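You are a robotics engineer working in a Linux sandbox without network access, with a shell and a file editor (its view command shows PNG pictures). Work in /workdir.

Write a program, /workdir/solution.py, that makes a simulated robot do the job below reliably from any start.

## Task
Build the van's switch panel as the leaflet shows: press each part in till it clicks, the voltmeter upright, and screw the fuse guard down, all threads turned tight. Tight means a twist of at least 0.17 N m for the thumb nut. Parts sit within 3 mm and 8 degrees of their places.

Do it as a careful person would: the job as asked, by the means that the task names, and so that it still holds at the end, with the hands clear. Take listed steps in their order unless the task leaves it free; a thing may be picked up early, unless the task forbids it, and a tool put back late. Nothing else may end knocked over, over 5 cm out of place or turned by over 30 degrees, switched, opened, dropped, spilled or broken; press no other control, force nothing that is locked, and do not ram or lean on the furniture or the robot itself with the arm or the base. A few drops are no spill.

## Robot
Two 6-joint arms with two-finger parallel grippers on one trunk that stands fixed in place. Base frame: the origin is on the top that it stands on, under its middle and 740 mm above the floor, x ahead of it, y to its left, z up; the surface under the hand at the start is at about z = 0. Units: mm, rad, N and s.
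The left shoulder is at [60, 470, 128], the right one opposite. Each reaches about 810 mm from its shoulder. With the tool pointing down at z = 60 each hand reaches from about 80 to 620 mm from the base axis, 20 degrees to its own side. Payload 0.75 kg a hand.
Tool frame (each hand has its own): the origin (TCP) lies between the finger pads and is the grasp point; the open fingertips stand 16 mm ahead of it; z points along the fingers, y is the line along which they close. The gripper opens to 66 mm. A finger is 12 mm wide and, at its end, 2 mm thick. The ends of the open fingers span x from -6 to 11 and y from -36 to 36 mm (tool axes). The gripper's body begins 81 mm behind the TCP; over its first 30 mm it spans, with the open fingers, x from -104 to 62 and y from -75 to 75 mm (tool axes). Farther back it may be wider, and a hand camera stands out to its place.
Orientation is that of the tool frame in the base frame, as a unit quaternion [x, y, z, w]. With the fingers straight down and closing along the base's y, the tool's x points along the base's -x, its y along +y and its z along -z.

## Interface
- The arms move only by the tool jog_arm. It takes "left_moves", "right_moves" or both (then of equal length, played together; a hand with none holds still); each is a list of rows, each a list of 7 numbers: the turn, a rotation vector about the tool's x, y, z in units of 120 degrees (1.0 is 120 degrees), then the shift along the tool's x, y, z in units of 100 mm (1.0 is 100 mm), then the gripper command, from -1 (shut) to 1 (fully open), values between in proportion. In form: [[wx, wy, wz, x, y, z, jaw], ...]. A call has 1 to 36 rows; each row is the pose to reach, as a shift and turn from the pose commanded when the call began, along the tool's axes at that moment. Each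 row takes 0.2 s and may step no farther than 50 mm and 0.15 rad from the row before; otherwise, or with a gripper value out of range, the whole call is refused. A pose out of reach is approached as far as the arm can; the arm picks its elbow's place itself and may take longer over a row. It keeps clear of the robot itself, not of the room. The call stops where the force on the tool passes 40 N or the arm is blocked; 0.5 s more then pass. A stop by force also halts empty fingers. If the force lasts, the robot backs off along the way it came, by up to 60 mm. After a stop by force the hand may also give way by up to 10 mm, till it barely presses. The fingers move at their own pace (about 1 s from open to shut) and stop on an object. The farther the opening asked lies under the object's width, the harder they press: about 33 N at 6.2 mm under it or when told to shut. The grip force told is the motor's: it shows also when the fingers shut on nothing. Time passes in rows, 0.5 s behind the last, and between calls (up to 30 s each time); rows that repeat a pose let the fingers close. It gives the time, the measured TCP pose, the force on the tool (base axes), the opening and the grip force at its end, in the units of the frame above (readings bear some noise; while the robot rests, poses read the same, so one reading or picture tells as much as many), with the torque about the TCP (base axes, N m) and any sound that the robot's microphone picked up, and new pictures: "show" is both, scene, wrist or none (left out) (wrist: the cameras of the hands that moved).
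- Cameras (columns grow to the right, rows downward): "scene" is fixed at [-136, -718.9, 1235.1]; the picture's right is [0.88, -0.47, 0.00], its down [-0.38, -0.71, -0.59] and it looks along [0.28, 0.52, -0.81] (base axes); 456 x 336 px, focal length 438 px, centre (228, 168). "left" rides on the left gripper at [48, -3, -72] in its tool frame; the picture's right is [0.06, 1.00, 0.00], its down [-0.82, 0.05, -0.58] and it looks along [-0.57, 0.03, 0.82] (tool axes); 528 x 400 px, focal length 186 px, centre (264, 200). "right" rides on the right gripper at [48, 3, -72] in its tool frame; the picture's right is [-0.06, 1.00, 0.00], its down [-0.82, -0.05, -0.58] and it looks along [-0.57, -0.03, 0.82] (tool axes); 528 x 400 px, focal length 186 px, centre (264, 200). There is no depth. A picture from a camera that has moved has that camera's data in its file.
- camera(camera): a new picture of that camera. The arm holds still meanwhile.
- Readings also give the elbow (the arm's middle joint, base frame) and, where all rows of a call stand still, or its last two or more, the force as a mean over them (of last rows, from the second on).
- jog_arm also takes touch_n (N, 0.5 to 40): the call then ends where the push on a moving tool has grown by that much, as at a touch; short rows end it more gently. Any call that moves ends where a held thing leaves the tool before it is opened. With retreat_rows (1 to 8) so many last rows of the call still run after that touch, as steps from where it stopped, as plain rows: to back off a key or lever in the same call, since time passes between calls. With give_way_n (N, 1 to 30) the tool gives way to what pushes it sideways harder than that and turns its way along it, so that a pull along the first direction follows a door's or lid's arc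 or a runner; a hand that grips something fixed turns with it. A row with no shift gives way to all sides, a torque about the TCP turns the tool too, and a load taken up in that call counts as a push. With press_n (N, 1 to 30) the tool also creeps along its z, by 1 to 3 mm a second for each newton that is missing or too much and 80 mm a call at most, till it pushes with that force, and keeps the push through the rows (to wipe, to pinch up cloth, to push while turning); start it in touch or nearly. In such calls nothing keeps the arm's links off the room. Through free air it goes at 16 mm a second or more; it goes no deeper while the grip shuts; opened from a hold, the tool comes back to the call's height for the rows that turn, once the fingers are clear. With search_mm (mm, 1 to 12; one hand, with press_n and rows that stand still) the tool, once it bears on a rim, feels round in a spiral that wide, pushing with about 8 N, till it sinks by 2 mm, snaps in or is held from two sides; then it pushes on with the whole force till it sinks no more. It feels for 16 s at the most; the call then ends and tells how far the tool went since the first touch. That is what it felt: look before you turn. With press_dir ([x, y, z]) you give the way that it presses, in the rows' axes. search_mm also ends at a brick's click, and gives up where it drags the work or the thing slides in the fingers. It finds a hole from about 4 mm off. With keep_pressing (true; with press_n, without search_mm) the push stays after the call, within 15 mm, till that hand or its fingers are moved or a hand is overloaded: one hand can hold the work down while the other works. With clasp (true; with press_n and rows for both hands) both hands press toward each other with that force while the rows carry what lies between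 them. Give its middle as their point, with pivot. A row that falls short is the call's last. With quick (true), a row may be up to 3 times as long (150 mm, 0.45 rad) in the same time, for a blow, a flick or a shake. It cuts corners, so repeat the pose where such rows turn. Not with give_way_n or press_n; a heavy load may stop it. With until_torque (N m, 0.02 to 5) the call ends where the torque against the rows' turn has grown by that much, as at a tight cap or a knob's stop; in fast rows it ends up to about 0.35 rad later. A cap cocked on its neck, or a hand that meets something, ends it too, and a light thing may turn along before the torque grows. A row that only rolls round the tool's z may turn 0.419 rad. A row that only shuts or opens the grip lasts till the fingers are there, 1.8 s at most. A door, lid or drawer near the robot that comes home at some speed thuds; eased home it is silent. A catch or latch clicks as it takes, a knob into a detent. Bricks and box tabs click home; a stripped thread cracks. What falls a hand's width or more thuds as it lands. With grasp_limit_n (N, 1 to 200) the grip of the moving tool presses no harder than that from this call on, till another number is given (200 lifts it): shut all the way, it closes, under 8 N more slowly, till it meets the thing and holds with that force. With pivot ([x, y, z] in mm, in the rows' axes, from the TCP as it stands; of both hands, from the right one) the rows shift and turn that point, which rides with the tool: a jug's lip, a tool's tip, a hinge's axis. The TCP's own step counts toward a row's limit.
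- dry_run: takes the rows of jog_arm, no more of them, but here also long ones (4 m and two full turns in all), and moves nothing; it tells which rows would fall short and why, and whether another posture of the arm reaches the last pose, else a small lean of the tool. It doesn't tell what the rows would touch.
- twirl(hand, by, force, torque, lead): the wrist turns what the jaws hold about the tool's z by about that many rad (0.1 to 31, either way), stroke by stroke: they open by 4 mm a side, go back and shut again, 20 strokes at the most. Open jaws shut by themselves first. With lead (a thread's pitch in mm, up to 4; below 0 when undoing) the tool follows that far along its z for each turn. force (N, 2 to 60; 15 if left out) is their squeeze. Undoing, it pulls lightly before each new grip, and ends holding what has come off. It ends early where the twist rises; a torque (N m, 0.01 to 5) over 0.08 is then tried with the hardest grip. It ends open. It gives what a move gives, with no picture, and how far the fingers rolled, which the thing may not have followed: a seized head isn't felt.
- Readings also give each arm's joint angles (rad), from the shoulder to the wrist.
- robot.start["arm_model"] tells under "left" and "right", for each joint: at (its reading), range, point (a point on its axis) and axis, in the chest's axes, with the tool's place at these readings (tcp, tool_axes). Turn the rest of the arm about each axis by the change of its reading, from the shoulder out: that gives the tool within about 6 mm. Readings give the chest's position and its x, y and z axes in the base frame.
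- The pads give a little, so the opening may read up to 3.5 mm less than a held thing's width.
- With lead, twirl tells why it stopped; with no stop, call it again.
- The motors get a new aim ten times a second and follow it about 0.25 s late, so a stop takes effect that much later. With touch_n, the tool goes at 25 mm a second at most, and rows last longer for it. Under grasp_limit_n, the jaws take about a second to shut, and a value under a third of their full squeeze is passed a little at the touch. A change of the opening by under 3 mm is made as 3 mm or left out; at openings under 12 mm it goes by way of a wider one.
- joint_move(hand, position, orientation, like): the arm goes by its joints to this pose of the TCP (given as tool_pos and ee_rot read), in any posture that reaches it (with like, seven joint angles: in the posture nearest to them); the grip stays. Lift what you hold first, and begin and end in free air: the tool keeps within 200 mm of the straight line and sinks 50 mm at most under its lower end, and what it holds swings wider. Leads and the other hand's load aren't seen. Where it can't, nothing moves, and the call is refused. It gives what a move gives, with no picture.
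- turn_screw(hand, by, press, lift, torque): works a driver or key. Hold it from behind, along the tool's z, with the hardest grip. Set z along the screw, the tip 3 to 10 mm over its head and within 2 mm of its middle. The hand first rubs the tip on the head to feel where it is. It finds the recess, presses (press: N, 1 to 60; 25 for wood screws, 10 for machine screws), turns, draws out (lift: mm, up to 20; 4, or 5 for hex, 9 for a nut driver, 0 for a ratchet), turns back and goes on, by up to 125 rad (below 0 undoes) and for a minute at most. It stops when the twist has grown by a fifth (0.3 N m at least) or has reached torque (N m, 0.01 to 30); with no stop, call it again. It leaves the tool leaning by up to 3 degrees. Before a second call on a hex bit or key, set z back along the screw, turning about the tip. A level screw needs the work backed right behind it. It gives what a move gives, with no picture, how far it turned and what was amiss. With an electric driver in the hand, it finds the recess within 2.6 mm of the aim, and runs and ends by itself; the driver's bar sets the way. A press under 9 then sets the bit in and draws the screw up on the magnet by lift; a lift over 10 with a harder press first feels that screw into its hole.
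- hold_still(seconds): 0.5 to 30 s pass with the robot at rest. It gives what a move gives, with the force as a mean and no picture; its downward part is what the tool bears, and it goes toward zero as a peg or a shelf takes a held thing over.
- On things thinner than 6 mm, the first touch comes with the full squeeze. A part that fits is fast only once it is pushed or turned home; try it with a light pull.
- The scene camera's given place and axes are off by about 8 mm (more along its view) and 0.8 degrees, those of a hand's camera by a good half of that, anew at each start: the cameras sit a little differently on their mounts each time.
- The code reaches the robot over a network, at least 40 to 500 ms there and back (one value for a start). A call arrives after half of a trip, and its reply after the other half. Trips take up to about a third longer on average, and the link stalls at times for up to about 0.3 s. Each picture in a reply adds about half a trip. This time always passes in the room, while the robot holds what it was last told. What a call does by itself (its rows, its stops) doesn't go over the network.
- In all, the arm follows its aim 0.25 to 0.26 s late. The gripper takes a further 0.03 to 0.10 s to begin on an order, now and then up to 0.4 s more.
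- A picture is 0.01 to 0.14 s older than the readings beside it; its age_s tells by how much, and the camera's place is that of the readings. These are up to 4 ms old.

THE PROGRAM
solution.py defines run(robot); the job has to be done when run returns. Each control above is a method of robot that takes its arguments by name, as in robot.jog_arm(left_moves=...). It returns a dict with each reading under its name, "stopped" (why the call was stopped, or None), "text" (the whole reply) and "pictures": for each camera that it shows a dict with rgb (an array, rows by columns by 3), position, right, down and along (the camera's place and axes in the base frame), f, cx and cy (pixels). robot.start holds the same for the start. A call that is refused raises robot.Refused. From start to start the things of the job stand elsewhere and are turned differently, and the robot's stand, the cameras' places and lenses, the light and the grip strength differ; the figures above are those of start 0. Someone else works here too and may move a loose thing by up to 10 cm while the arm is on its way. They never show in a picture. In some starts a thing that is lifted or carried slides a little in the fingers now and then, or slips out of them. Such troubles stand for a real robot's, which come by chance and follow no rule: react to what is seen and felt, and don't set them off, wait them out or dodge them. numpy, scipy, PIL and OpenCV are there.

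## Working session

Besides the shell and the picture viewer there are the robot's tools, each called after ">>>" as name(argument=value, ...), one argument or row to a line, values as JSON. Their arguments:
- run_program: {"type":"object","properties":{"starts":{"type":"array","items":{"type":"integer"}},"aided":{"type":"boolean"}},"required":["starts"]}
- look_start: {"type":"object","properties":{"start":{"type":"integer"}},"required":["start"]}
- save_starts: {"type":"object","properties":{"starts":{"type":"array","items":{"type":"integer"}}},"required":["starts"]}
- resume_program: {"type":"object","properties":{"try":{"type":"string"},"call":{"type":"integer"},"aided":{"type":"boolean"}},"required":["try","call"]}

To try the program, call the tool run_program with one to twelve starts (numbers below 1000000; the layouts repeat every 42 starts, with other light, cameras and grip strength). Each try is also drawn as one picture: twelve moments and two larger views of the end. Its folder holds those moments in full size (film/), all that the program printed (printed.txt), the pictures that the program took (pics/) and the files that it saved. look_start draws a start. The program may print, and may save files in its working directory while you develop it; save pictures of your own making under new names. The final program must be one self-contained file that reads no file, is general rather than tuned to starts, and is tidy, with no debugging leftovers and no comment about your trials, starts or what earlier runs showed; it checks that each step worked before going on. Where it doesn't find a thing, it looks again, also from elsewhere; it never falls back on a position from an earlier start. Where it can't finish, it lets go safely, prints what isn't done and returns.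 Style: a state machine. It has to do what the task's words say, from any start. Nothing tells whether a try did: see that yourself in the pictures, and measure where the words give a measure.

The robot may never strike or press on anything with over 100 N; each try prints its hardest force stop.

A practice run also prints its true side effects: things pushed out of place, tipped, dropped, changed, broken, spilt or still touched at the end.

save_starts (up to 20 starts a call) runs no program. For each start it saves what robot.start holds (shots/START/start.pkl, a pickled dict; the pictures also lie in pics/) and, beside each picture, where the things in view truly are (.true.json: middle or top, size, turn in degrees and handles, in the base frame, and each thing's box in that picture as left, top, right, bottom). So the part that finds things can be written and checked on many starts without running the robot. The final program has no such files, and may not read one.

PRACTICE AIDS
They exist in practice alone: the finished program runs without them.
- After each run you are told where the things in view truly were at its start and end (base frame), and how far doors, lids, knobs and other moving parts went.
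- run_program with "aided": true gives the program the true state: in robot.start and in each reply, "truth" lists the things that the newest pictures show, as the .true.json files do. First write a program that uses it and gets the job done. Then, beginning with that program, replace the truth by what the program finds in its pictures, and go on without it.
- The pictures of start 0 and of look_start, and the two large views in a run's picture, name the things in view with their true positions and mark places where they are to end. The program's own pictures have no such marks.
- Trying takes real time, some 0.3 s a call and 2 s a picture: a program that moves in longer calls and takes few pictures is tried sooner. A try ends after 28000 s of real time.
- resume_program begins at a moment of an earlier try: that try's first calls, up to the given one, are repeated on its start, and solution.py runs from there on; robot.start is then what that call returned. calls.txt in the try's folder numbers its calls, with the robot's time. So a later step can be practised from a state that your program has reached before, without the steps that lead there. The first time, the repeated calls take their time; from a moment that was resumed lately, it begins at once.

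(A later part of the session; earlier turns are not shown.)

```bash
cd /workdir; cat src/a_base.py src/b_kit.py
```

```text
"""Builds the van's switch panel with two arms and their hand cameras.

All places are in the bench frame: its origin lies on the bench under the middle of the
console, x points away from the robot, y to its left, z up. Each arm learns where it stands in
that frame, and how far its joints and its camera are off, by looking at the console.
Lengths are in mm, angles in rad unless a name or a call says degrees.
"""
import copy
import itertools
from dataclasses import dataclass
from functools import cached_property

import cv2
import numpy as np
from scipy.optimize import least_squares
from scipy.spatial import ConvexHull
from scipy.spatial.transform import Rotation


class Setback(Exception):
    """A step did not work out; the state machine decides what to do next."""


# ----------------------------------------------------------------------------------------------
# Poses, as 4 x 4 matrices
# ----------------------------------------------------------------------------------------------

def pose(axes=np.eye(3), place=(0, 0, 0)):
    result = np.eye(4)
    result[:3, :3] = axes
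    result[:3, 3] = place
    return result


def shift(x, y, z):
    return pose(place=(x, y, z))


def spin(vector):
    return cv2.Rodrigues(np.array(vector, float))[0]


def spin_vector(axes):
    return Rotation.from_matrix(axes[:3, :3]).as_rotvec()


def turn(axis, angle):
    """The pose that is turned by an angle about the coordinate axis 0, 1 or 2."""
    result = np.eye(4)
    i, j = (axis + 1) % 3, (axis + 2) % 3
    result[i, i] = result[j, j] = np.cos(angle)
    result[j, i] = np.sin(angle)
    result[i, j] = -result[j, i]
    return result


def turn_deg(axis, degrees):
    return turn(axis, np.radians(degrees))


def nudge(step):
    """The pose of a rotation vector followed by a shift."""
    return pose(spin(step[:3]), step[3:6])


def difference(start, end):
    """The step that nudges one pose into another, in the axes of the first."""
    step = inverse(start) @ end
    return np.r_[spin_vector(step), step[:3, 3]]


def inverse(frame):
    return pose(frame[:3, :3].T, -frame[:3, :3].T @ frame[:3, 3])


def carry(frame, points):
    return np.asarray(points) @ frame[:3, :3].T + frame[:3, 3]


def unit(vectors):
    vectors = np.asarray(vectors, float)
    return vectors / np.maximum(np.linalg.norm(vectors, axis=-1, keepdims=True), 1e-12)


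def length(vector):
    return float(np.linalg.norm(vector))


def wrap(angle, period=2 * np.pi):
    return (angle + period / 2) % period - period / 2


def heading(vector):
    return np.arctan2(vector[1], vector[0])


def lean(vector):
    """The angle in degrees between a unit vector and straight up."""
    return np.degrees(np.arccos(np.clip(vector[2], -1, 1)))


DOWN = turn_deg(1, 180)


# ----------------------------------------------------------------------------------------------
# Arm kinematics
# ----------------------------------------------------------------------------------------------

UPPER_ARM, ELBOW_SET, FOREARM, HAND_LENGTH = 300.0, 60.0, 300.0, 199.7
FLANGE = turn_deg(1, 90)


class Linkage:
    """One arm's six joints, as its motors read them, in the robot's base frame."""

    def __init__(self, name, start):
        model = start["arm_model"][name]
        self.shoulder = np.add(start["chest position"], model["point"][1])
        self.sense = np.sign(model["axis"][0][2])
        self.low, self.high = np.delete(model["range"], 2, axis=0).T

    def frames(self, q):
        waist = shift(*self.shoulder) @ turn(2, self.sense * q[0])
        upper = waist @ turn(1, q[1])
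        elbow = upper @ shift(ELBOW_SET, 0, UPPER_ARM) @ turn(1, q[2] - np.pi / 2)
        wrist = elbow @ shift(FOREARM, 0, 0) @ turn(0, self.sense * q[3])
        hand = wrist @ turn(1, q[4])
        tool = hand @ turn(0, self.sense * q[5]) @ shift(HAND_LENGTH, 0, 0) @ FLANGE
        return waist, upper, elbow, wrist, hand, tool

    def tool(self, q):
        return self.frames(q)[-1]

    def axes(self, q):
        """A point on each joint's axis, the axis itself, and the tool's pose."""
        frames = self.frames(q)
        columns = ((2, self.sense), (1, 1), (1, 1), (0, self.sense), (1, 1), (2, self.sense))
        axes = np.array([frame[:3, i] * sign for frame, (i, sign) in zip(frames, columns)])
        return np.array([frame[:3, 3] for frame in frames]), axes, frames[-1]

    def sharpened(self, q, tool):
        """Joint readings made finer by the reading of the tool's pose."""
        points, axes, own = self.axes(q)
        slopes = np.vstack([axes.T / 7e-4, np.cross(axes, own[:3, 3] - points).T / 0.06, np.eye(6) / 5e-4])
        errors = np.r_[spin_vector(tool @ inverse(own)) / 7e-4, (tool - own)[:3, 3] / 0.06, np.zeros(6)]
        return q + np.linalg.lstsq(slopes, errors, rcond=None)[0]

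    def weight_torques(self, q):
        points, axes, tool = self.axes(q)
        weights = (((points[1] + points[2]) / 2, 8.0, 1), ((points[2] + points[3]) / 2, 9.0, 2),
                   (carry(tool, (0, 0, -110)), 9.0, 5))
        torques = np.zeros(6)
        for centre, weight, last_joint in weights:
            arms = centre - points
            about = (axes[:, 1] * arms[:, 0] - axes[:, 0] * arms[:, 1]) * weight / 1000
            torques[:last_joint + 1] += about[:last_joint + 1]
        return torques

    def solutions(self, tool):
        """The elbow-up joint angles that give a tool pose, whatever the joints' ranges."""
        wrist = carry(tool, (0, 0, -HAND_LENGTH)) - self.shoulder
        out, span, upper = np.hypot(*wrist[:2]), length(wrist), np.hypot(UPPER_ARM, ELBOW_SET)
        if not 60 < span < upper + FOREARM - 0.2:
            return []
        waist = heading(wrist)
        rise = np.arctan2(wrist[2], out) + np.arccos(
            (upper ** 2 + span ** 2 - FOREARM ** 2) / (2 * upper * span))
        shoulder = np.pi / 2 - rise - np.arctan2(ELBOW_SET, UPPER_ARM)
        pitch = -np.arctan2(wrist[2] - upper * np.sin(rise), out - upper * np.cos(rise))
        m = (turn(2, waist) @ turn(1, pitch))[:3, :3].T @ tool[:3, :3] @ FLANGE[:3, :3].T
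        return [np.array([self.sense * waist, shoulder, pitch - shoulder + np.pi / 2,
                          self.sense * np.arctan2(s * m[1, 0], -s * m[2, 0]),
                          s * np.arccos(np.clip(m[0, 0], -1, 1)),
                          self.sense * np.arctan2(s * m[0, 1], s * m[0, 2])]) for s in (1, -1)]

    def nearest(self, tool, q):
        found = [q + wrap(option - q) for option in self.solutions(tool)]
        return min(found, key=lambda option: np.abs(option - q).sum()) if found else None

    def room(self, q):
        """How far the joint nearest to its stop is from it."""
        return float(np.minimum(q - self.low, self.high - q).min())


# ----------------------------------------------------------------------------------------------
# Shapes
# ----------------------------------------------------------------------------------------------

class Solid:
    """A painted box between two corners."""

    def __init__(self, paint, size, heights, at=(0, 0)):
        half = np.multiply(size, (0.5, 0.5))
        self.paint = paint
        self.low, self.high = np.r_[np.subtract(at, half), heights[0]], np.r_[at + half, heights[1]]
        self.middle, self.half = (self.low + self.high) / 2, (self.high - self.low) / 2

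    def corners(self):
        return np.array(list(itertools.product(*zip(self.low, self.high))))

    def hull(self):
        return self.corners()

    def spans(self, eye, rays):
        first, second = (self.low - eye) / rays, (self.high - eye) / rays
        return np.minimum(first, second), np.maximum(first, second)

    def entry(self, eye, rays):
        """How far along each ray the solid begins; infinite where the ray misses it."""
        near, far = self.spans(eye, rays)
        near = np.maximum(np.maximum(near[..., 0], near[..., 1]), near[..., 2])
        far = np.minimum(np.minimum(far[..., 0], far[..., 1]), far[..., 2])
        return np.where((near < far) & (near > 0), near, np.inf)

    def edges(self, eye, spacing):
        """Points on the edges that the eye faces, and the edges' directions."""
        points, directions = [], []
        for axis, signs in itertools.product(range(3), itertools.product((-1, 1), repeat=2)):
            corner = np.insert(signs, axis, 0)
            if (corner * (eye - self.middle) > self.half).any():
                count = int(2 * self.half[axis] / spacing)
                along = np.eye(3)[axis]
                points.append(self.middle + (corner + np.outer(spread(count), along)) * self.half)
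                directions += [along] * count
        return np.vstack(points + [np.zeros((0, 3))]), np.reshape(directions, (-1, 3))


class Drum(Solid):
    """A painted cylinder along z."""

    def hull(self):
        angles = np.pi * spread(36)
        return self.middle + self.half * [(np.cos(a), np.sin(a), end) for a in angles for end in (-1, 1)]

    def spans(self, eye, rays):
        near, far = super().spans(eye, rays)
        x, y = eye[..., 0] - self.middle[0], eye[..., 1] - self.middle[1]
        speed, ahead = rays[..., 0] ** 2 + rays[..., 1] ** 2, -rays[..., 0] * x - rays[..., 1] * y
        chord = np.sqrt(np.maximum(ahead ** 2 - speed * (x ** 2 + y ** 2 - self.half[0] ** 2), 0))
        near[..., 0], far[..., 0] = (ahead - chord) / speed, (ahead + chord) / speed
        return near, far

    def edges(self, eye, spacing):
        offset, radius = eye - self.middle, self.half[0]
        angles = np.pi * spread(int(2 * np.pi * radius / spacing))
        outward = np.c_[np.cos(angles), np.sin(angles), 0 * angles]
        points, directions = [], []
        for end in (-1, 1):
            faced = outward[(outward @ offset > radius) | (end * offset[2] > self.half[2])]
            points.append(self.middle + radius * faced + (0, 0, end * self.half[2]))
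            directions.append(np.cross((0, 0, 1), faced))
        if length(offset[:2]) > radius:
            heights = spread(int(2 * self.half[2] / spacing)) * self.half[2]
            for angle in heading(offset) + np.array([-1, 1]) * np.arccos(radius / length(offset[:2])):
                points.append(self.middle + [(radius * np.cos(angle), radius * np.sin(angle), 0)]
                              + np.outer(heights, (0, 0, 1)))
                directions.append(np.tile((0, 0, 1), (len(heights), 1)))
        return np.vstack(points), np.vstack(directions)


def spread(count):
    """So many evenly spaced values that lie well inside -1 to 1."""
    return (2 * np.arange(count) + 1) / max(count, 1) - 1


def first_hit(solids, eye, rays):
    """The index of the solid that each ray meets first, -1 for none, and how far along it."""
    rays = np.where(rays == 0, 1e-9, rays)
    entries = np.array([solid.entry(eye, rays) for solid in solids])
    depth = entries.min(0)
    return np.where(np.isfinite(depth), entries.argmin(0), -1), depth


# ----------------------------------------------------------------------------------------------
# The kit
# ----------------------------------------------------------------------------------------------

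MAT, RACK, FACE = 9.0, 17.0, 53.7
MAT_SIZE, MAT_AT, RACK_SIZE, RACK_AT = (280.0, 860.0), (-10.0, 0.0), (19.0, 191.0), (0.2, 310.0)
CONSOLE, GUARD = (150.0, 320.0), (205.0, 26.0)
COLUMNS = (108.0, 69.0, 30.0, -9.0)
ROCKER_ROW, FUSE_ROW = 33.9, -46.0
ROCKER_HOLE, ROUND_HOLE = (36.2, 20.8), 28.4
ROUND_HOLES = {"voltmeter": (33.9, -78.0), "charger": (33.9, -130.0), "outlet": (-40.0, -130.0)}
SHAFT, STUDS = (-40.0, -86.0), ((-46.0, 141.0), (-46.0, -42.0))


def floor_height(points):
    """The height of the bench, the mat or the console under points, a little inside their rims."""
    height = 0.0
    for size, at, top in ((MAT_SIZE, MAT_AT, MAT), (RACK_SIZE, RACK_AT, RACK), (CONSOLE, (0, 0), FACE)):
        inside = (np.multiply(size, 0.5) - abs(points[..., :2] - at)).min(-1)
        height = np.where((inside > -1.5) & (points[..., 2] > top - 2) | (inside > 2.5), top, height)
    return height


@dataclass(eq=False)
class Part:
    """A part of the kit. Its own z points up when it is seated, its x along its longer side."""
    name: str
    kind: str
    solids: list
    seat: np.ndarray
    unseen: tuple = ()
    place: np.ndarray = None
    done: bool = False

    @property
    def round(self):
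        return isinstance(self.solids[0], Drum)

    @property
    def leeway(self):
        """How far above its seat the part is let go, to be pressed or turned home from there."""
        return {"rocker": 11.0, "module": 6.0, "knob": 4.0, "fuse": 2.0, "guard": 1.0, "nut": 3.0}[self.kind]

    @property
    def colour(self):
        """The paint by which the part is best told from the others."""
        return next((solid.paint for solid in self.solids if solid.paint not in ("black", "steel", "white", "hole")
                     and solid.half[2] > 0.5), "black")

    @property
    def half(self):
        return np.max([solid.high for solid in self.solids], axis=0)

    @cached_property
    def hull(self):
        return np.vstack([solid.hull() for solid in (*self.solids, *self.unseen) if solid.half[2] > 0.5])

    @cached_property
    def undersides(self):
        """The directions, in the part's frame, that can point down while it rests on level ground."""
        faces = np.unique(ConvexHull(self.hull).equations.round(3), axis=0)
        normals, depths = unit(faces[:, :3]), -faces[:, 3]
        return normals[depths < np.where(normals @ normals.T > 0.85, depths, np.inf).min(1) + 0.01]

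    def toppled(self, place):
        """The pose turned on to its nearest underside."""
        down = place[:3, :3] @ self.undersides[(self.undersides @ place[2, :3]).argmin()]
        axis = np.cross(down, (0, 0, -1))
        return pose(spin(unit(axis) * np.arctan2(length(axis), -down[2])) @ place[:3, :3], place[:3, 3])

    def wobble(self, place):
        """By how many degrees a pose on level ground misses a stable one."""
        points = carry(place, 1.15 * self.hull)
        if np.ptp(floor_height(points + (0, 0, 100))) > 0:
            return 0.0
        return lean(self.toppled(place)[:3, :3] @ place[2, :3])

    def hover(self, places):
        """How far the part's lowest point is above the bench, the mat or the console in each pose."""
        points = self.hull @ places[..., :3, :3].swapaxes(-1, -2) + places[..., None, :3, 3]
        return (points[..., 2] - floor_height(points)).min(-1)

    def bodies(self, place=None):
        return [(self.place if place is None else place, solid) for solid in (*self.solids, *self.unseen)]


def discs(height, *layers):
    return [Drum(paint, size, (height - 0.1, height + 0.02 * (i + 1))) for i, (paint, size) in enumerate(layers)]


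def kit():
    """The parts in the leaflet's order."""
    parts = []
    for colour, y in zip(("yellow", "blue", "green", "red"), COLUMNS):
        solids = [Solid("black", (35.0, 20.2), (-17, 5)), Solid(colour, (43.2, 24), (5, 7.3)),
                  Solid(colour, (36.6, 19.4), (7.3, 16.6))]
        parts.append(Part(colour + " rocker", "rocker", solids, shift(ROCKER_ROW, y, FACE - 5)))
    tops = {"voltmeter": [("steel", 33.4), ("white", 31)], "charger": [("teal", 33.4), ("black", 25)],
            "outlet": [("black", 33.4), ("white", 21.3), ("black", 18.2), ("brass", 4)]}
    for name, ((bezel, size), *layers) in tops.items():
        solids = [Drum("black", 27.7, (-17, 6.5)), Drum(bezel, 35.6, (6.5, 15.6)), Drum(bezel, size, (15.6, 16.7))]
        parts.append(Part(name, "module", solids + discs(16.7, *layers), shift(*ROUND_HOLES[name], FACE - 6.5)))
    solids = [Drum("black", 24, (-8, 7)), Drum("black", 22.6, (7, 8)), Drum("hole", 6, (-8.02, -7.9))]
    parts.append(Part("knob", "knob", solids, shift(*SHAFT, FACE + 12)))
    for colour, y in zip(("orange", "red", "brown", "blue"), COLUMNS):
        solids = [Solid(colour, (18.9, 4.7), (-2.7, 9.5))]
        solids += [Solid("steel", (5.3, 0.8), (-9.5, -2.7), (x, 0)) for x in (-4.55, 4.55)]
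        parts.append(Part(colour + " fuse", "fuse", solids, shift(FUSE_ROW, y, FACE + 4) @ turn_deg(2, 90)))
    seat = shift(*np.mean(STUDS, axis=0), FACE + 9) @ turn_deg(2, 90)
    solids = [Solid("clear", GUARD, (8.9, 9))] + [Drum("any", 6.4, (8.9, 9.02), (x, 0)) for x in (-91.5, 91.5)]
    parts.append(Part("guard", "guard", solids, seat, unseen=(Solid("any", GUARD, (-9, 8.9)),)))
    for name, stud in zip(("left nut", "right nut"), STUDS):
        solids = [Drum("brass", 25, (-3.5, 6.5)), Drum("brass", 12, (-6.5, -3.5)), *discs(6.5, ("hole", 6))]
        parts.append(Part(name, "nut", solids, shift(*stud, FACE + 12)))
    return parts


def furniture(robot_foot):
    """All that stands fixed on the bench, as (pose, solid)."""
    solids = [Solid("table", (760, 1190), (-50, 0)),
              Solid("wood", MAT_SIZE, (0, MAT - 0.1), MAT_AT), Solid("mat", MAT_SIZE, (MAT - 0.1, MAT), MAT_AT),
              Solid("wood", CONSOLE, (MAT, FACE - 3)), Solid("white", CONSOLE, (FACE - 3, FACE)),
              Solid("any", RACK_SIZE, (MAT, RACK), RACK_AT),
              Drum("any", 12, (FACE, FACE + 3), SHAFT), Drum("any", 6, (FACE, FACE + 14), SHAFT)]
    solids += [Drum("any", 6, (FACE, 80), stud) for stud in STUDS]
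    solids += [Solid("any", (11, 25), (FACE, FACE + 3), (FUSE_ROW, y)) for y in COLUMNS]
    solids += [Solid("any", (72, 160), (FACE - 1, FACE + 0.1), (17, 50)), Solid("any", (50, 90), (FACE - 1, FACE + 0.1), (26, -104)),
               Solid("any", (50, 86), (FACE - 1, FACE + 0.1), (-48, -108))]
    solids += [Solid("black", (26, 26), (MAT, MAT + 14), (69 * i, 154 * j)) for i in (-1, 1) for j in (-1, 1)]
    bodies = [(np.eye(4), solid) for solid in solids]
    bodies.append((shift(148, 15, 0) @ turn_deg(1, 30), Solid("any", (140, 500), (0, 320), (70, 0))))
    foot = shift(*robot_foot[:2], 0)
    bodies += [(foot, Drum("any", 110, (0, 30))), (foot, Drum("any", 60, (0, 600)))]
    bodies += [(foot, Drum("black", size, (0, height), (60, 470 * side)))
               for size, height in ((200, 20), (150, 160)) for side in (-1, 1)]
    return bodies
```

```bash
cd /workdir; cat src/c_scene.py src/d_view.py
```

```text
# ----------------------------------------------------------------------------------------------
# What is in the way
# ----------------------------------------------------------------------------------------------

FULL_OPENING, FINGERTIP, PAD_MIDDLE = 66.0, 16.0, 3.0
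SIDE_MARGIN = 1.5


def finger_balls():
    """Balls (x, y, z, radius) that cover the finger on the +y side, with y counted from its pad."""
    balls = []
    for back in (0, 3, 6, 10, 15, 21, 28, 36, 46, 58, 72, 86):
        taper = min(back, 55)
        for x in np.linspace(-2.4 - 0.36 * taper, 8.2 + 0.26 * taper, 4):
            balls += [(x, y, FINGERTIP - back, 0.07 * back) for y in (0.1 * taper, 2.2 + 0.38 * back)]
    return np.array(balls)


def body_balls():
    """Balls that cover the gripper's body, its camera and the wrist, in the tool's frame."""
    blocks = (((-24, 20), (-67, 67), (-92, -89)), ((52, 54), (0, 0), (-86, -80)),
              ((-96, -30), (-15, 15), (-122, -89)))
    balls = [(*point, 16) for block in blocks
             for point in itertools.product(*(np.linspace(a, b, int((b - a) / 16) + 2) for a, b in block))]
    return np.unique(balls + [(0, 0, z, 55) for z in (-140, -170, -200)], axis=0)


FINGER_BALLS, BODY_BALLS = finger_balls(), body_balls()


def finger_pair(opening):
    finger = FINGER_BALLS + (0, opening / 2, 0, 0)
    return np.vstack([finger, finger * (1, -1, 1, 1)])


def moved(frame, balls):
    return np.c_[carry(frame, balls[:, :3]), balls[:, 3]]


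class Scene:
    """Placed solids, to keep clear of and to see things against."""

    def __init__(self, bodies):
        self.bodies = bodies
        self.axes = np.array([place[:3, :3] for place, _ in bodies])
        self.middles = np.array([carry(place, solid.middle) for place, solid in bodies])
        self.round = np.array([isinstance(solid, Drum) for _, solid in bodies])
        self.halves = np.array([solid.half for _, solid in bodies]) + SIDE_MARGIN * (abs(self.axes[:, 2]) < 0.9)

    def gaps(self, points, chosen):
        local = abs(np.matmul(points - self.middles[chosen, None], self.axes[chosen]))
        drums = self.round[chosen]
        local[drums, :, 0], local[drums, :, 1] = np.hypot(local[drums, :, 0], local[drums, :, 1]), -1e3
        beyond = local - self.halves[chosen, None]
        return np.sqrt((np.maximum(beyond, 0) ** 2).sum(2)) + np.minimum(beyond.max(2), 0)

    def slack(self, balls, enough=20.0):
        """The least gap between any ball and any solid, up to what is enough."""
        middle = balls[:, :3].mean(0, keepdims=True)
        extent = (np.linalg.norm(balls[:, :3] - middle, axis=1) + balls[:, 3]).max()
        near = np.flatnonzero(self.gaps(middle, np.arange(len(self.bodies)))[:, 0] < extent + enough)
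        return float((self.gaps(balls[:, :3], near) - balls[:, 3]).min(initial=enough))

    def depths(self, eye, rays):
        """How far along each ray each solid begins."""
        return np.array([first_hit([solid], carry(inverse(place), eye), rays @ place[:3, :3])[1]
                         for place, solid in self.bodies])

    def floor(self, x, y):
        """The height of the topmost surface at a place."""
        return 400 - float(self.depths(np.array([x, y, 400.0]), np.array([[0.0, 0.0, -1.0]])).min(initial=400))


# ----------------------------------------------------------------------------------------------
# Pictures
# ----------------------------------------------------------------------------------------------

FINGER_OUTLINE = np.array([(19.6, 21.4, -35), (8.1, 3.3, 15), (8.2, 0.5, 16.4), (-2.0, 0.1, 15.6),
                           (-20.4, 5.0, -35), (-24, 3, -55)])


def sample(image, pixels):
    """The image's values at pixel positions, which may come in an array of any shape."""
    flat = (pixels.reshape(-1, 2) - 0.5).astype(np.float32)
    grid = np.vstack([flat, np.zeros((1024 - len(flat) % 1024, 2), np.float32)])
    values = cv2.remap(image, grid.reshape(-1, 1024, 2), None, cv2.INTER_LINEAR,
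                       borderMode=cv2.BORDER_REPLICATE)
    values = values.reshape(-1, *image.shape[2:])[:len(flat)]
    return values.reshape(pixels.shape[:-1] + image.shape[2:])


class View:
    """A hand camera's picture, with the arm's joints and opening when it was taken."""

    def __init__(self, picture, arm):
        self.rgb = np.asarray(picture["rgb"]).astype(np.float32)
        self.focal = picture["f"]
        self.centre = np.array([picture["cx"], picture["cy"]])
        self.arm = arm
        self.joints = arm.joints
        self.opening = arm.opening
        self.tool = arm.tool_at(self.joints)
        self.camera = self.tool @ arm.mount()
        self.free = self.beside_fingers()

    def beside_fingers(self):
        """One where the picture shows the room, zero where it shows the hand."""
        to_camera, (rows, columns) = inverse(self.arm.mount()), self.rgb.shape[:2]
        free = np.zeros((rows, columns), np.uint8)
        free[1:-1, 1:-1] = 1
        for side, border in ((-1, -columns), (1, 2 * columns)):
            outline = self.pixels(carry(to_camera, (FINGER_OUTLINE + (0, self.opening / 2, 0)) * (1, side, 1)))
            outline = np.vstack([outline, (outline[-1, 0], rows), (border, rows), (border, outline[0, 1])])
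            cv2.fillPoly(free, [np.round((outline - 0.5) * 16).astype(np.int32)], 0, shift=4)
        return cv2.erode(free, np.ones((3, 3))).astype(np.float32)

    def pixels(self, seen):
        """The pixels of points that are given in the camera's frame."""
        return self.centre + self.focal * seen[..., :2] / np.maximum(seen[..., 2:], 1.0)

    def project(self, points):
        return self.pixels(carry(inverse(self.camera), points))

    def rays(self, pixels):
        flat = (np.asarray(pixels, float) - self.centre) / self.focal
        return np.concatenate([flat, np.ones_like(flat[..., :1])], -1) @ self.camera[:3, :3].T

    def on_level(self, pixels, height):
        """Where the rays through pixels meet a level plane; far off where they miss it."""
        rays, eye = self.rays(pixels), self.camera[:3, 3]
        return eye + rays * (height - eye[2]) / np.minimum(rays[..., 2:], -1e-3)

    def shows(self, points):
        return sample(self.free, self.project(points)) > 0.99

    def across(self, seen, along):
        """Pixels of edge points in the camera's frame, and the edge's direction and normal there."""
        pixels = self.pixels(seen)
        tangents = unit(self.pixels(seen + 0.1 * along) - pixels)
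        return pixels, tangents, np.c_[-tangents[:, 1], tangents[:, 0]]

    def slopes(self, seen, normals):
        """How pixels move along their normals as points in the camera's frame move."""
        depth = seen[:, 2:]
        return self.focal / depth * np.c_[normals, -(normals * seen[:, :2]).sum(1, keepdims=True) / depth]


def profiles(image, pixels, tangents, normals, reach):
    """Offsets across edges, every half pixel, and the image's values a pixel before and after each."""
    steps = np.arange(-reach - 1, reach + 1.01, 0.5)
    line = pixels[:, None] + steps[:, None] * normals[:, None]
    values = sum(sample(image, line + side * tangents[:, None]) for side in (-1, 0, 1)) / 3
    return steps[2:-2], values[:, :-4], values[:, 4:]


def strongest(steps, strength, reach):
    """Offset and height of each profile's best peak, near ones preferred; no peak gives zero."""
    rows = np.arange(len(strength))
    best = (strength * np.exp(-0.5 * (steps / reach) ** 2)).argmax(1).clip(1, len(steps) - 2)
    before, peak, after = (strength[rows, best + i] for i in (-1, 0, 1))
    fine = np.clip(0.5 * (before - after) / np.minimum(before - 2 * peak + after, -1e-6), -1, 1)
    return steps[best] + 0.5 * fine, np.where((peak >= before) & (peak >= after), peak, 0)


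# ----------------------------------------------------------------------------------------------
# The console as a landmark
# ----------------------------------------------------------------------------------------------

def rectangle_marks(x, y, size_x, size_y, bright_side, spacing=3.0):
    marks = []
    for nx, ny in ((1, 0), (-1, 0), (0, 1), (0, -1)):
        span = (size_y if nx else size_x) - 2
        count = max(1, int(span / spacing))
        for t in ((np.arange(count) + 0.5) / count - 0.5) * span:
            marks.append([(x + nx * size_x / 2 + abs(ny) * t, y + ny * size_y / 2 + abs(nx) * t, FACE),
                          (ny, nx, 0), (bright_side * nx, bright_side * ny, 0)])
    return marks


def circle_marks(x, y, diameter):
    angles = np.linspace(0, 2 * np.pi, 28, endpoint=False)
    return [[(x + diameter / 2 * c, y + diameter / 2 * s, FACE), (-s, c, 0), (c, s, 0)]
            for c, s in zip(np.cos(angles), np.sin(angles))]


def face_marks():
    """Points on the edges of the console's face, each with its edge's direction and its white side."""
    marks = rectangle_marks(0, 0, *CONSOLE, -1, spacing=5.0)
    for y in COLUMNS:
        marks += rectangle_marks(ROCKER_ROW, y, *ROCKER_HOLE, 1)
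        marks += rectangle_marks(6.4, y, 3.3, 31.2, 1) + rectangle_marks(-16.6, y, 3.3, 23.8, 1)
    for x, y in ROUND_HOLES.values():
        marks += circle_marks(x, y, ROUND_HOLE)
    return np.array(marks)


def finger_marks(opening):
    """Points on the fingers' outlines in the tool's frame, in the same form."""
    marks = []
    for tip, root, bright, parts in ((1, 0, (1, 0, 0), np.linspace(0.05, 0.5, 20)),
                                     (2, 3, (0, -1, 0), np.linspace(0.2, 0.7, 6)),
                                     (3, 4, (0, -1, 0), np.linspace(0.05, 0.5, 20))):
        start, along = FINGER_OUTLINE[tip] + (0, opening / 2, 0), FINGER_OUTLINE[root] - FINGER_OUTLINE[tip]
        marks += [[start + t * along, unit(along), bright] for t in parts]
    return np.vstack([marks, np.multiply(marks, (1, -1, 1))])


FACE_MARKS = face_marks()


def find_console(view):
    """Where the console lies in the view's frame, by its pattern alone: (score, pose)."""
    x, y = np.meshgrid(np.arange(-93, 94, 6.0), np.arange(-177, 178, 6.0))
    points = np.c_[x.ravel(), y.ravel(), np.full(x.size, FACE)]
    x, y = points[:, 0], points[:, 1]
    pattern = ((abs(x) < CONSOLE[0] / 2) & (abs(y) < CONSOLE[1] / 2)).astype(float)
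    for column in COLUMNS:
        pattern[(abs(x - ROCKER_ROW) < ROCKER_HOLE[0] / 2) & (abs(y - column) < ROCKER_HOLE[1] / 2)] = -0.3
        pattern[(abs(x - FUSE_ROW) < 6) & (abs(y - column) < 12.5)] = 0
    for hole_x, hole_y in ROUND_HOLES.values():
        pattern[np.hypot(x - hole_x, y - hole_y) < ROUND_HOLE / 2] = -0.3
    white = cv2.GaussianBlur(view.rgb.min(2), (0, 0), 2)

    def best_of(centre, yaws, spans, step):
        places = np.array([(a, b, 0) for a in np.arange(-spans[0], spans[0] + 1, step)
                           for b in np.arange(-spans[1], spans[1] + 1, step)]) + centre
        found = []
        for yaw in yaws:
            pixels = view.project(carry(turn_deg(2, yaw), points) + places[:, None])
            shown, seen = sample(view.free, pixels), sample(white, pixels)
            count = shown.sum(1, keepdims=True) + 1e-6
            seen = seen - (seen * shown).sum(1, keepdims=True) / count
            wanted = pattern - (pattern * shown).sum(1, keepdims=True) / count
            score = (seen * wanted * shown).sum(1) / np.sqrt(
                (seen ** 2 * shown).sum(1) * (wanted ** 2 * shown).sum(1) + 1e-6)
            score *= np.minimum(1, 2 * count[:, 0] / len(points))
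            found.append((score.max(), yaw, places[score.argmax()]))
        return max(found, key=lambda item: item[0])

    _, yaw, place = best_of(np.zeros(3), range(-20, 21, 5), (100, 160), 10)
    score, yaw, place = best_of(place, yaw + np.arange(-4, 5, 2), (9, 9), 3)
    return score, shift(*place) @ turn_deg(2, yaw)


def sight_marks(view, marks, camera, free, reach):
    """The camera's pose by known dark-to-light edges, and its covariance; None if they do not fit."""
    white, bloom = view.rgb.min(2), 0.0
    points, along, bright = marks.transpose(1, 0, 2)
    trust = np.diag([3e4, 3e4, 3e4, 0.5, 0.5, 0.5, 20.0]) / reach ** 2
    for width in [w for w in (14, 10, 8, 6, 4, 3, 2, 2) if w <= reach]:
        seen = carry(inverse(camera), points)
        pixels, tangents, normals = view.across(seen, along @ camera[:3, :3])
        whiter = view.pixels(seen + 0.1 * bright @ camera[:3, :3]) - pixels
        normals *= np.sign((whiter * normals).sum(1, keepdims=True))
        steps, before, after = profiles(white, pixels, tangents, normals, width)
        offsets, strength = strongest(steps, after - before, width)
        good = (profiles(free, pixels, tangents, normals, width + 1)[1].min(1) > 0.99) & (strength > 25)
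        good &= seen[:, 2] > 20
        if good.sum() < 40:
            return None
        found, normals = (pixels + offsets[:, None] * normals)[good], normals[good]
        for _ in range(4):
            seen = carry(inverse(camera), points[good])
            errors = ((found - view.pixels(seen)) * normals).sum(1) - bloom
            slopes = view.slopes(seen, normals)
            jacobian = np.c_[np.cross(slopes, seen), -slopes, np.ones(len(seen))]
            weights = 1 / (1 + (5 * errors / width) ** 2) ** 2
            normal = jacobian.T @ (jacobian * weights[:, None]) + trust
            step = np.linalg.solve(normal, jacobian.T @ (weights * errors))
            camera, bloom = camera @ nudge(step), bloom + step[6]
    fitting = int((abs(errors) < 0.7).sum())
    if fitting < 50 or fitting < 0.6 * len(errors):
        return None
    return camera, np.linalg.inv(normal)[:6, :6]
```

```bash
cd /workdir; cat src/e_find.py src/e_survey.py
```

```text
# ----------------------------------------------------------------------------------------------
# Colours
# ----------------------------------------------------------------------------------------------

BACKDROPS = {"table": (160, 160, 160), "mat": (100, 112, 127), "white": (228, 225, 220)}
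GREY = (100, 100, 100)
# Each paint is a mix of tones: a colour, the brightness range it shows in, its spread and its share.
PAINTS = {
    "table": [(GREY, 148, 172, 0, 0.7), (GREY, 90, 190, 0, 0.3)],
    "mat": [(BACKDROPS["mat"], 103, 123, 0.1, 0.7), (BACKDROPS["mat"], 60, 140, 0.2, 0.3)],
    "white": [(GREY, 195, 255, 0, 0.75), (GREY, 90, 255, 0, 0.25)],
    "black": [(GREY, 15, 95, 0, 0.9), (GREY, 15, 230, 0, 0.1)],
    "hole": [((60, 48, 25), 0, 60, 0.6, 1)],
    "steel": [(GREY, 50, 255, 0, 0.75), (GREY, 235, 255, 0, 0.25)],
    "wood": [((105, 80, 55), 35, 130, 0.3, 1)],
    "yellow": [((155, 126, 35), 40, 200, 0.18, 1)],
    "green": [((51, 92, 60), 20, 140, 0.22, 1)],
    "red": [((145, 48, 47), 30, 180, 0.22, 1)],
    "blue": [((55, 75, 130), 30, 170, 0.2, 1)],
    "orange": [((185, 116, 52), 60, 230, 0.2, 1)],
    "brown": [((120, 84, 66), 35, 190, 0.22, 1)],
    "teal": [((54, 120, 122), 40, 200, 0.22, 1)],
    "clear": [((146, 160, 165), 130, 200, 0.3, 0.8), ((130, 137, 145), 125, 255, 0.5, 0.2)],
    "brass": [((130, 101, 42), 35, 200, 0.2, 0.75), ((250, 242, 170), 180, 255, 0.6, 0.25)],
}
PAINT_NAMES = [*PAINTS, "any"]
EVIDENCE = 3.0


def colour_cells(rgb):
    """The cell of the likelihood table for each colour: brightness, red over green, blue over green."""
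    red, green, blue = rgb[..., 0], rgb[..., 1], rgb[..., 2]
    light = np.clip((red + green + blue) / 24, 0, 31).astype(np.int32)
    first, second = (np.clip((channel - green) / 3 + 48, 0, 95).astype(np.int32) for channel in (red, blue))
    return (light * 96 + first) * 96 + second


def likelihood_table():
    """For each paint, the log likelihood of each cell, against that of an unknown surface."""
    light, first, second = np.meshgrid(np.arange(4, 256, 8), *[np.arange(-142.5, 144, 3)] * 2,
                                       indexing="ij", sparse=True)
    table = []
    for tones in PAINTS.values():
        density = 0
        for (red, green, blue), darkest, lightest, spread_, share in tones:
            angle = np.arctan2(blue - green, red - green)
            strength = np.hypot(blue - green, red - green) * (3 * light / (red + green + blue)) ** 0.75
            along = first * np.cos(angle) + second * np.sin(angle) - strength
            across = second * np.cos(angle) - first * np.sin(angle)
            noise = 2.5 + 0.012 * light
            wide, narrow = np.hypot(noise, spread_ * strength), np.hypot(noise, 0.07 * strength)
            outside = np.maximum(np.maximum(darkest - light, light - lightest), 0) / 6
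            density = density + share / (wide * narrow * (lightest - darkest + 15)) * (
                1 + ((along / wide) ** 2 + (across / narrow) ** 2 + outside ** 2) / 8) ** -5
        table.append(np.log(density.ravel() * 4e5 + np.exp(-EVIDENCE)))
    return np.array(table + [0 * table[0]], np.float32)


LIKELIHOOD = likelihood_table()


def paint_numbers(solids):
    return np.array([PAINT_NAMES.index(solid.paint if solid.paint in PAINTS else "any") for solid in solids])


class Look:
    """A view in even light, with what the known scene would show at each pixel."""

    def __init__(self, view, scene):
        self.view = view
        rows, columns = view.free.shape
        self.grid = np.stack(np.meshgrid(np.arange(1, columns, 2.0), np.arange(1, rows, 2.0)), -1)
        self.rays = view.rays(self.grid)
        self.depth = np.full(self.grid.shape[:2], 1e4, np.float32)
        self.backdrop = np.full(self.grid.shape[:2], PAINT_NAMES.index("any"))
        self.add(scene.bodies)
        self.rgb = view.rgb * self.gain()
        self.cells = colour_cells(cv2.GaussianBlur(self.rgb, (0, 0), 0.5))

    def add(self, bodies):
        """Draws solids into the backdrop."""
        for place, solid in bodies:
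            corners = carry(inverse(self.view.camera) @ place, solid.corners())
            if corners[:, 2].max() < 1:
                continue
            pixels = self.view.pixels(corners) / 2 if corners[:, 2].min() > 1 else np.array([(0, 0), (1e3, 1e3)])
            (left, top), (right, bottom) = np.clip([pixels.min(0), pixels.max(0) + 1], 0, 1e3).astype(int)
            window = np.s_[top:bottom, left:right]
            eye = carry(inverse(place), self.view.camera[:3, 3])
            _, depth = first_hit([solid], eye, self.rays[window] @ place[:3, :3])
            self.backdrop[window][depth < self.depth[window]] = paint_numbers([solid])[0]
            self.depth[window] = np.minimum(self.depth[window], depth)

    def including(self, bodies):
        other = copy.copy(self)
        other.depth, other.backdrop = self.depth.copy(), self.backdrop.copy()
        other.add(bodies)
        return other

    def gain(self):
        """The factor for each pixel and channel that gives the bench and the mat their own colours."""
        wanted = np.array([BACKDROPS.get(name, (0, 0, 0)) for name in PAINT_NAMES], np.float32)[self.backdrop]
        seen = sample(self.view.rgb, self.grid)
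        usable = (wanted[..., 0] > 0) & (sample(self.view.free, self.grid) > 0.99)
        ratios = np.log((wanted + 1) / (seen + 1))
        unclipped = usable & (seen.max(2) < 250)
        if unclipped.sum() < 200:
            return np.float32(1)
        light = ratios.mean(2)
        cast = np.median((ratios - light[..., None])[unclipped], axis=0)
        usable &= abs(ratios - light[..., None] - cast).max(2) < 0.07
        field_ = np.full(light.shape, np.median(light[unclipped]), np.float32)
        for width, tolerance in ((30, 0.5), (14, 0.25), (8, 0.15)):
            weight = (usable & (abs(light - field_) < tolerance)).astype(np.float32)
            field_ += cv2.GaussianBlur((light - field_) * weight, (0, 0), width) / (
                cv2.GaussianBlur(weight, (0, 0), width) + 0.02)
        return np.exp(cv2.resize(field_, self.view.free.shape[::-1])[..., None] + cast).astype(np.float32)

    def at(self, image, pixels, scale=1):
        column, row = np.moveaxis((pixels / scale).astype(int), -1, 0)
        return image[row.clip(0, image.shape[0] - 1), column.clip(0, image.shape[1] - 1)]

    def evidence(self, paints, pixels):
        """From -1 to 1: how much better than the backdrop each of some paints explains each pixel."""
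        cells = self.at(self.cells, pixels)
        backdrop = np.max([LIKELIHOOD[self.at(self.backdrop, pixels + offset, 2), cells]
                           for offset in ((-1, -1), (1, 1), (-1, 1), (1, -1))], axis=0)
        return np.array([np.clip((LIKELIHOOD[paint, cells] - backdrop) / EVIDENCE, -1, 1) for paint in paints])

    def open_to(self, points, slack=4.0):
        """Whether neither the hand nor the scene hides points."""
        seen = carry(inverse(self.view.camera), points)
        pixels = self.view.pixels(seen)
        return ((self.at(self.view.free, pixels) > 0.5) & (seen[..., 2] > 20)
                & (self.at(self.depth, pixels, 2) > seen[..., 2] - slack))


# ----------------------------------------------------------------------------------------------
# Finding a part's pose
# ----------------------------------------------------------------------------------------------

class Match:
    """Scores poses of a part near a spot by how well its paints cover what some looks show there."""

    def __init__(self, part, spot, looks, rays_across=19):
        self.part, self.radius = part, length(part.half[1:] if part.round else part.half)
        self.eyes, self.rays, self.values = [], [], []
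        disc = np.stack(np.meshgrid(*[spread(rays_across)] * 2), -1).reshape(-1, 2)
        disc = disc[np.hypot(*disc.T) < 1] * (self.radius + 5)
        self.cell = (2 * (self.radius + 5) / rays_across) ** 2
        for look in looks:
            eye = look.view.camera[:3, 3]
            ahead = unit(spot - eye)
            right = unit(np.cross(look.view.camera[:3, 1], ahead))
            points = spot + disc @ [right, np.cross(ahead, right)]
            points = points[look.open_to(points, self.radius + 5)]
            values = look.evidence(paint_numbers(part.solids), look.view.project(points))
            self.eyes.append(eye)
            self.rays.append(points - eye)
            self.values.append(np.vstack([values, 0 * values[:1]]))

    def covered(self, places):
        """For each look, the solid that each ray meets in each pose."""
        for eye, rays in zip(self.eyes, self.rays):
            eyes = np.matmul((eye - places[:, None, :3, 3]), places[:, :3, :3])
            yield first_hit(self.part.solids, eyes.astype(np.float32), np.matmul(rays, places[:, :3, :3]).astype(np.float32))[0]

    def scores(self, places):
        return sum(values[hits, np.arange(values.shape[1])].sum(1)
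                   for values, hits in zip(self.values, self.covered(places)))

    def middle(self, guess):
        """The point that lies behind the middle of the part's paints in all looks."""
        normal, right = 0.02 * np.eye(3), 0.02 * guess
        for eye, rays, values in zip(self.eyes, self.rays, self.values):
            weights = np.maximum(values.max(0) - 0.3, 0)
            if weights.sum() > 1:
                ray = unit(weights @ rays)
                across = np.eye(3) - np.outer(ray, ray)
                normal, right = normal + across, right + across @ eye
        return np.linalg.solve(normal, right)

    def quality(self, place):
        """From -1 to 1: how well the paints fit inside the outline, less what is left over around it."""
        inside, left_over, count = 0.0, 0.0, 1e-6
        for values, (hits,) in zip(self.values, self.covered(place[None])):
            inside += values[hits, np.arange(len(hits))].sum()
            left_over += np.maximum(values.max(0) - 0.5, 0)[hits < 0].sum()
            count += (hits >= 0).sum()
        return (inside - left_over) / max(count, 0.6 * self.part.half[0] * self.part.half[1] * 4 / self.cell)

    def search(self, places, spreads, keep=4, brood=24):
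        """Improves the best of some resting poses by ever smaller random steps; gives them best first."""
        chance = np.random.default_rng(0)
        places = settled(self.part, places)
        places = places[np.argsort(-self.scores(places))[:keep]]
        for spread_ in spreads:
            steps = chance.normal(size=(brood, 6)) * spread_
            steps[0] = 0
            tried = settled(self.part, places[:, None] @ np.array([nudge(step) for step in steps]))
            scores = self.scores(tried.reshape(-1, 4, 4)).reshape(len(places), brood)
            order = np.argsort(-scores.max(1))[:max(2, 3 * len(places) // 4)]
            places = tried[order, scores.argmax(1)[order]]
        return places


def settled(part, places):
    """Poses lowered or raised until they rest on what lies under them."""
    places = places.copy()
    places[..., 2, 3] -= part.hover(places)
    return places


def orientations(round_):
    """Turns that come near any way in which a part may lie."""
    turns = []
    for tilt in range(0, 181, 30):
        for yaw in np.linspace(0, 360, max(1, round(14 * np.sin(np.radians(tilt)))), endpoint=False):
            turns += [turn_deg(2, yaw) @ turn_deg(0, tilt) @ turn_deg(2, spin_)
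                      for spin_ in ((0,) if round_ else range(0, 180, 30))]
    return np.array(turns)


ORIENTATIONS = {round_: orientations(round_) for round_ in (False, True)}


def edge_finds(look, part, place, reach):
    """Points on a part's paint edges, the pixels at which the look shows them, and the normals there."""
    view, to_part = look.view, inverse(place) @ look.view.camera
    to_camera, eye = inverse(to_part), to_part[:3, 3]
    points, along = (np.vstack(column) for column in zip(*(solid.edges(eye, 1.5) for solid in part.solids)))
    pixels, tangents, normals = view.across(carry(to_camera, points), along @ to_part[:3, :3])
    _, depth = first_hit(part.solids, eye, points - eye)
    good = ((1 - depth) * length(eye) < 0.5) & look.open_to(carry(place, points))
    sides = []
    for side in (-1, 1):
        hits, _ = first_hit(part.solids, eye, view.rays(pixels + 0.3 * side * normals) @ place[:3, :3])
        backdrop = look.at(look.backdrop, pixels + 1.5 * side * normals, 2)
        sides.append(np.where(hits < 0, backdrop, paint_numbers(part.solids)[hits])[:, None])
        good &= look.at(view.free, pixels + (1 + reach / 2) * side * normals) > 0.5
    steps, before, after = profiles(look.rgb, pixels, tangents, normals, reach)
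    leads = [np.tanh((LIKELIHOOD[sides[0], cells] - LIKELIHOOD[sides[1], cells]) / EVIDENCE)
             for cells in (colour_cells(before), colour_cells(after))]
    change = np.linalg.norm(np.sqrt(after.clip(0)) - np.sqrt(before.clip(0)), axis=-1)
    offsets, strength = strongest(steps, change * np.clip(0.25 + leads[0] - leads[1], 0, 1.25), reach)
    good &= (sides[0] != sides[1])[:, 0]
    found = good & (strength > 0.6)
    return points[found], (pixels + offsets[:, None] * normals)[found], normals[found], good.sum()


def refine(part, place, looks, reaches=(4, 3, 2, 1.5), expected=None, spreads=(0.3, 0.3, 0.3, 8, 8, 8)):
    """Moves a pose until the part's edges lie on those in the looks; gives it and the share that do.

    Each look may be off by a fraction of a pixel. The spreads tell how far the pose may be from
    the expected one.
    """
    expected = place if expected is None else expected
    slips = np.zeros((len(looks), 2))
    trust = 1 / np.r_[spreads, np.full(slips.size, 0.4)] ** 2
    for reach in reaches:
        finds = [edge_finds(look, part, place, reach) for look in looks]
        for _ in range(3):
            rows, errors = [], []
            for i, (look, (points, pixels, normals, _)) in enumerate(zip(looks, finds)):
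                to_camera = inverse(look.view.camera) @ place
                seen = carry(to_camera, points)
                slopes = look.view.slopes(seen, normals) @ to_camera[:3, :3]
                rows.append(np.c_[np.cross(points, slopes), slopes, np.kron(np.eye(len(looks))[i], normals)])
                errors.append(((pixels - look.view.pixels(seen) - slips[i]) * normals).sum(1))
            rows, errors = np.vstack(rows), np.concatenate(errors)
            weights = 1 / (1 + (2.5 * errors / reach) ** 2) ** 2
            pull = trust * np.r_[difference(place, expected), -slips.ravel()]
            step = np.linalg.solve(rows.T @ (rows * weights[:, None]) + np.diag(trust), rows.T @ (weights * errors) + pull)
            place, slips = place @ nudge(step), slips + step[6:].reshape(-1, 2)
    return place, np.exp(-(errors / 0.8) ** 2).sum() / (sum(find[3] for find in finds) + 10)


def fit_near(part, spot, looks):
    """The resting pose near a spot that fits the looks best, and its quality."""
    if not looks:
        return shift(*spot), 0.0
    for _ in range(2):
        spot = Match(part, spot, looks).middle(spot)
    match, fine = Match(part, spot, looks), Match(part, spot, looks, 36)
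    spreads = [np.r_[[0.16] * 3, [match.radius / 8] * 3] * scale for scale in (1, 0.8, 0.6, 0.4)]
    starts = shift(*spot) @ ORIENTATIONS[part.round]
    tilts = np.digitize(starts[:, 2, 2], (-0.8, 0.8))
    found = [match.search(starts[tilts == tilt], spreads, 8 if tilt == 1 else 3) for tilt in range(3)]
    places = [*found[1][:2], *(settled(part, part.toppled(places[0])) for places in found)]
    return polish(part, places, looks, fine)


def polish(part, places, looks, match):
    """The best of some poses and of their near rivals, refined, and its quality."""
    best = max((judge(part, place, looks, match) for place in places), key=lambda fit: fit[1])
    if best[1] > 0.1:
        level = part.toppled(best[0])
        rivals = [level, level @ turn_deg(0, 180), best[0] @ turn_deg(0, 180),
                  best[0] @ shift(0, 0, 4), best[0] @ shift(0, 0, -4)]
        best = max([best] + [judge(part, settled(part, rival), looks, match) for rival in rivals], key=lambda fit: fit[1])
    return best


def judge(part, place, looks, match):
    """A pose refined, and from -1 to 1 how well its paints, its edges and its footing fit."""
    place, edges = refine(part, place, looks)
    footing = 0.05 * np.clip(abs(part.hover(place)) - 1.5, 0, 4) + 0.02 * np.clip(part.wobble(place) - 6, 0, 6)
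    return place, (match.quality(place) + edges) / 2 - footing


# ----------------------------------------------------------------------------------------------
# Keeping track of the parts
# ----------------------------------------------------------------------------------------------

MAP_PITCH = 4.0
MAP = np.stack(np.meshgrid(np.arange(-340, 260, MAP_PITCH), np.arange(-590, 590, MAP_PITCH), [0.0],
                           indexing="ij"), -1)[:, :, 0]
MAP[..., 2] = floor_height(MAP + (0, 0, 100))
GOOD_FIT = 0.3


def paint_maps(paints, looks, height):
    """For each paint, the mean evidence of it at a height above each spot of the bench."""
    points = MAP + (0, 0, height)
    total, count = np.zeros((len(paints), *MAP.shape[:2])), np.full(MAP.shape[:2], 0.3)
    for look in looks:
        seen = look.open_to(points) & (np.linalg.norm(points - look.view.camera[:3, 3], axis=-1) < 480)
        total[:, seen] += look.evidence([PAINT_NAMES.index(paint) for paint in paints], look.view.project(points[seen]))
        count += seen
    return total / count


def peaks(image, least, apart):
    """The map's cells at which an image has its high points, highest first."""
    tops = (image >= cv2.dilate(image, np.ones((2 * apart + 1,) * 2))) & (image > least)
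    return sorted(map(tuple, np.argwhere(tops)), key=lambda cell: -image[cell])


def nearest_looks(looks, spot, count=4):
    seeing = [look for look in looks if look.open_to(spot[None], 15)[0]]
    return sorted(seeing, key=lambda look: length(look.view.camera[:3, 3] - spot))[:count]


def find_guard(part, looks):
    """The clear guard's pose, by a search for a strip of its size, and the fit's quality."""
    shown = paint_maps(["clear"], looks, 18)[0].clip(-0.4, 1)
    x, y = np.meshgrid(*[np.arange(-32, 33) * MAP_PITCH] * 2, indexing="ij")
    found = []
    for yaw in np.radians(np.arange(0, 180, 3)):
        along, across = abs(x * np.cos(yaw) + y * np.sin(yaw)), abs(y * np.cos(yaw) - x * np.sin(yaw))
        strip, around = ((along < GUARD[0] / 2 + extra) & (across < GUARD[1] / 2 + extra) for extra in (0, 12))
        score = cv2.filter2D(shown, -1, (1.0 * strip - 0.5 * (around & ~strip)) / strip.sum())
        cell = np.unravel_index(score.argmax(), score.shape)
        found.append((score[cell], shift(*MAP[cell] + (0, 0, 9)) @ turn(2, yaw)))
    return fit_guard(part, settled(part, max(found, key=lambda item: item[0])[1]), looks)


def fit_guard(part, place, looks):
    """The guard's pose near a given one, and the fit's quality."""
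    ends = [carry(place, (x, 0, 9)) for x in (-80, 0, 80)]
    looks = list({id(look): look for end in ends for look in nearest_looks(looks, end, 3)}.values())
    if not looks:
        return place, 0.0
    return max((refine(part, place @ shift(x, 0, 0), looks, (6, 4, 4, 3, 2, 1.5), spreads=(0.01, 0.1, 0.1, 10, 10, 3))
                for x in (-14, -7, 0, 7, 14)), key=lambda fit: fit[1])


class Bench:
    """The furniture, and the parts as they were last seen."""

    def __init__(self, robot_foot):
        self.fixed = furniture(robot_foot)
        self.parts = kit()

    def bodies(self, *without):
        return [body for part in self.parts if part.place is not None and part not in without for body in part.bodies()]

    def scene(self, *without):
        return Scene(self.fixed + self.bodies(*without))

    def loose(self):
        return [part for part in self.parts if not part.done and part.place is not None]

    def lost(self):
        return [part for part in self.parts if not part.done and part.place is None]

    def looks(self, views):
        return [Look(view, self.scene(*self.loose())) for view in views]

    def amid_others(self, part, looks):
        return [look.including(self.bodies(part)) for look in looks]

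    def refit(self, part, looks):
        """Corrects a part's pose by some looks, or marks it as lost where they do not show it."""
        looks, spot = self.amid_others(part, looks), part.place[:3, 3]
        if part.kind == "guard":
            place, quality = fit_guard(part, part.place, looks)
        else:
            looks = nearest_looks(looks, spot)
            place, quality = max(polish(part, [part.place], looks, Match(part, spot, looks, 36)),
                                 fit_near(part, spot, looks), key=lambda fit: fit[1])
        part.place = place if quality > GOOD_FIT else None
        return quality

    def discover(self, looks):
        """Finds lost parts among what the looks show and the known things do not explain."""
        looks = [look.including(self.bodies()) for look in looks]
        for kinds in (("rocker", "module"), ("nut", "knob"), ("fuse",)):
            wanted = [part for part in self.lost() if part.kind in kinds]
            for _, part, place in sorted(self.candidates(wanted, looks), key=lambda fit: -fit[0]):
                if part.place is None and all(length((other.place - place)[:3, 3]) > 9 + other.half[1]
                                              for other in self.loose()):
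                    part.place = place
                    for look in looks:
                        look.add(part.bodies())
        for part in self.lost():
            if part.kind == "guard":
                place, quality = find_guard(part, looks)
                part.place = place if quality > GOOD_FIT else None

    @staticmethod
    def candidates(parts, looks):
        """Good fits of some parts at the spots that show most of their colours: (quality, part, pose)."""
        fits = []
        for colour, kind in sorted({(part.colour, part.kind) for part in parts}):
            alike = [part for part in parts if (part.colour, part.kind) == (colour, kind)]
            size, paints = alike[0].half[2], [colour] + ["white"] * (colour == "black" and kind == "module")
            heights = (4, 10) if kind == "fuse" else (size, 2 * size)
            layers = [cv2.GaussianBlur(paint_maps(paints, looks, height).max(0).clip(0), (0, 0), size / 2 / MAP_PITCH)
                      for height in heights]
            for cell in peaks(np.max(layers, axis=0), 0.12, 4)[:2 + 2 * len(alike)]:
                spot = MAP[cell] + (0, 0, heights[np.argmax([layer[cell] for layer in layers])])
                for part in alike:
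                    place, quality = fit_near(part, spot, nearest_looks(looks, spot))
                    if quality > GOOD_FIT:
                        fits.append((quality, part, place))
        return fits
```

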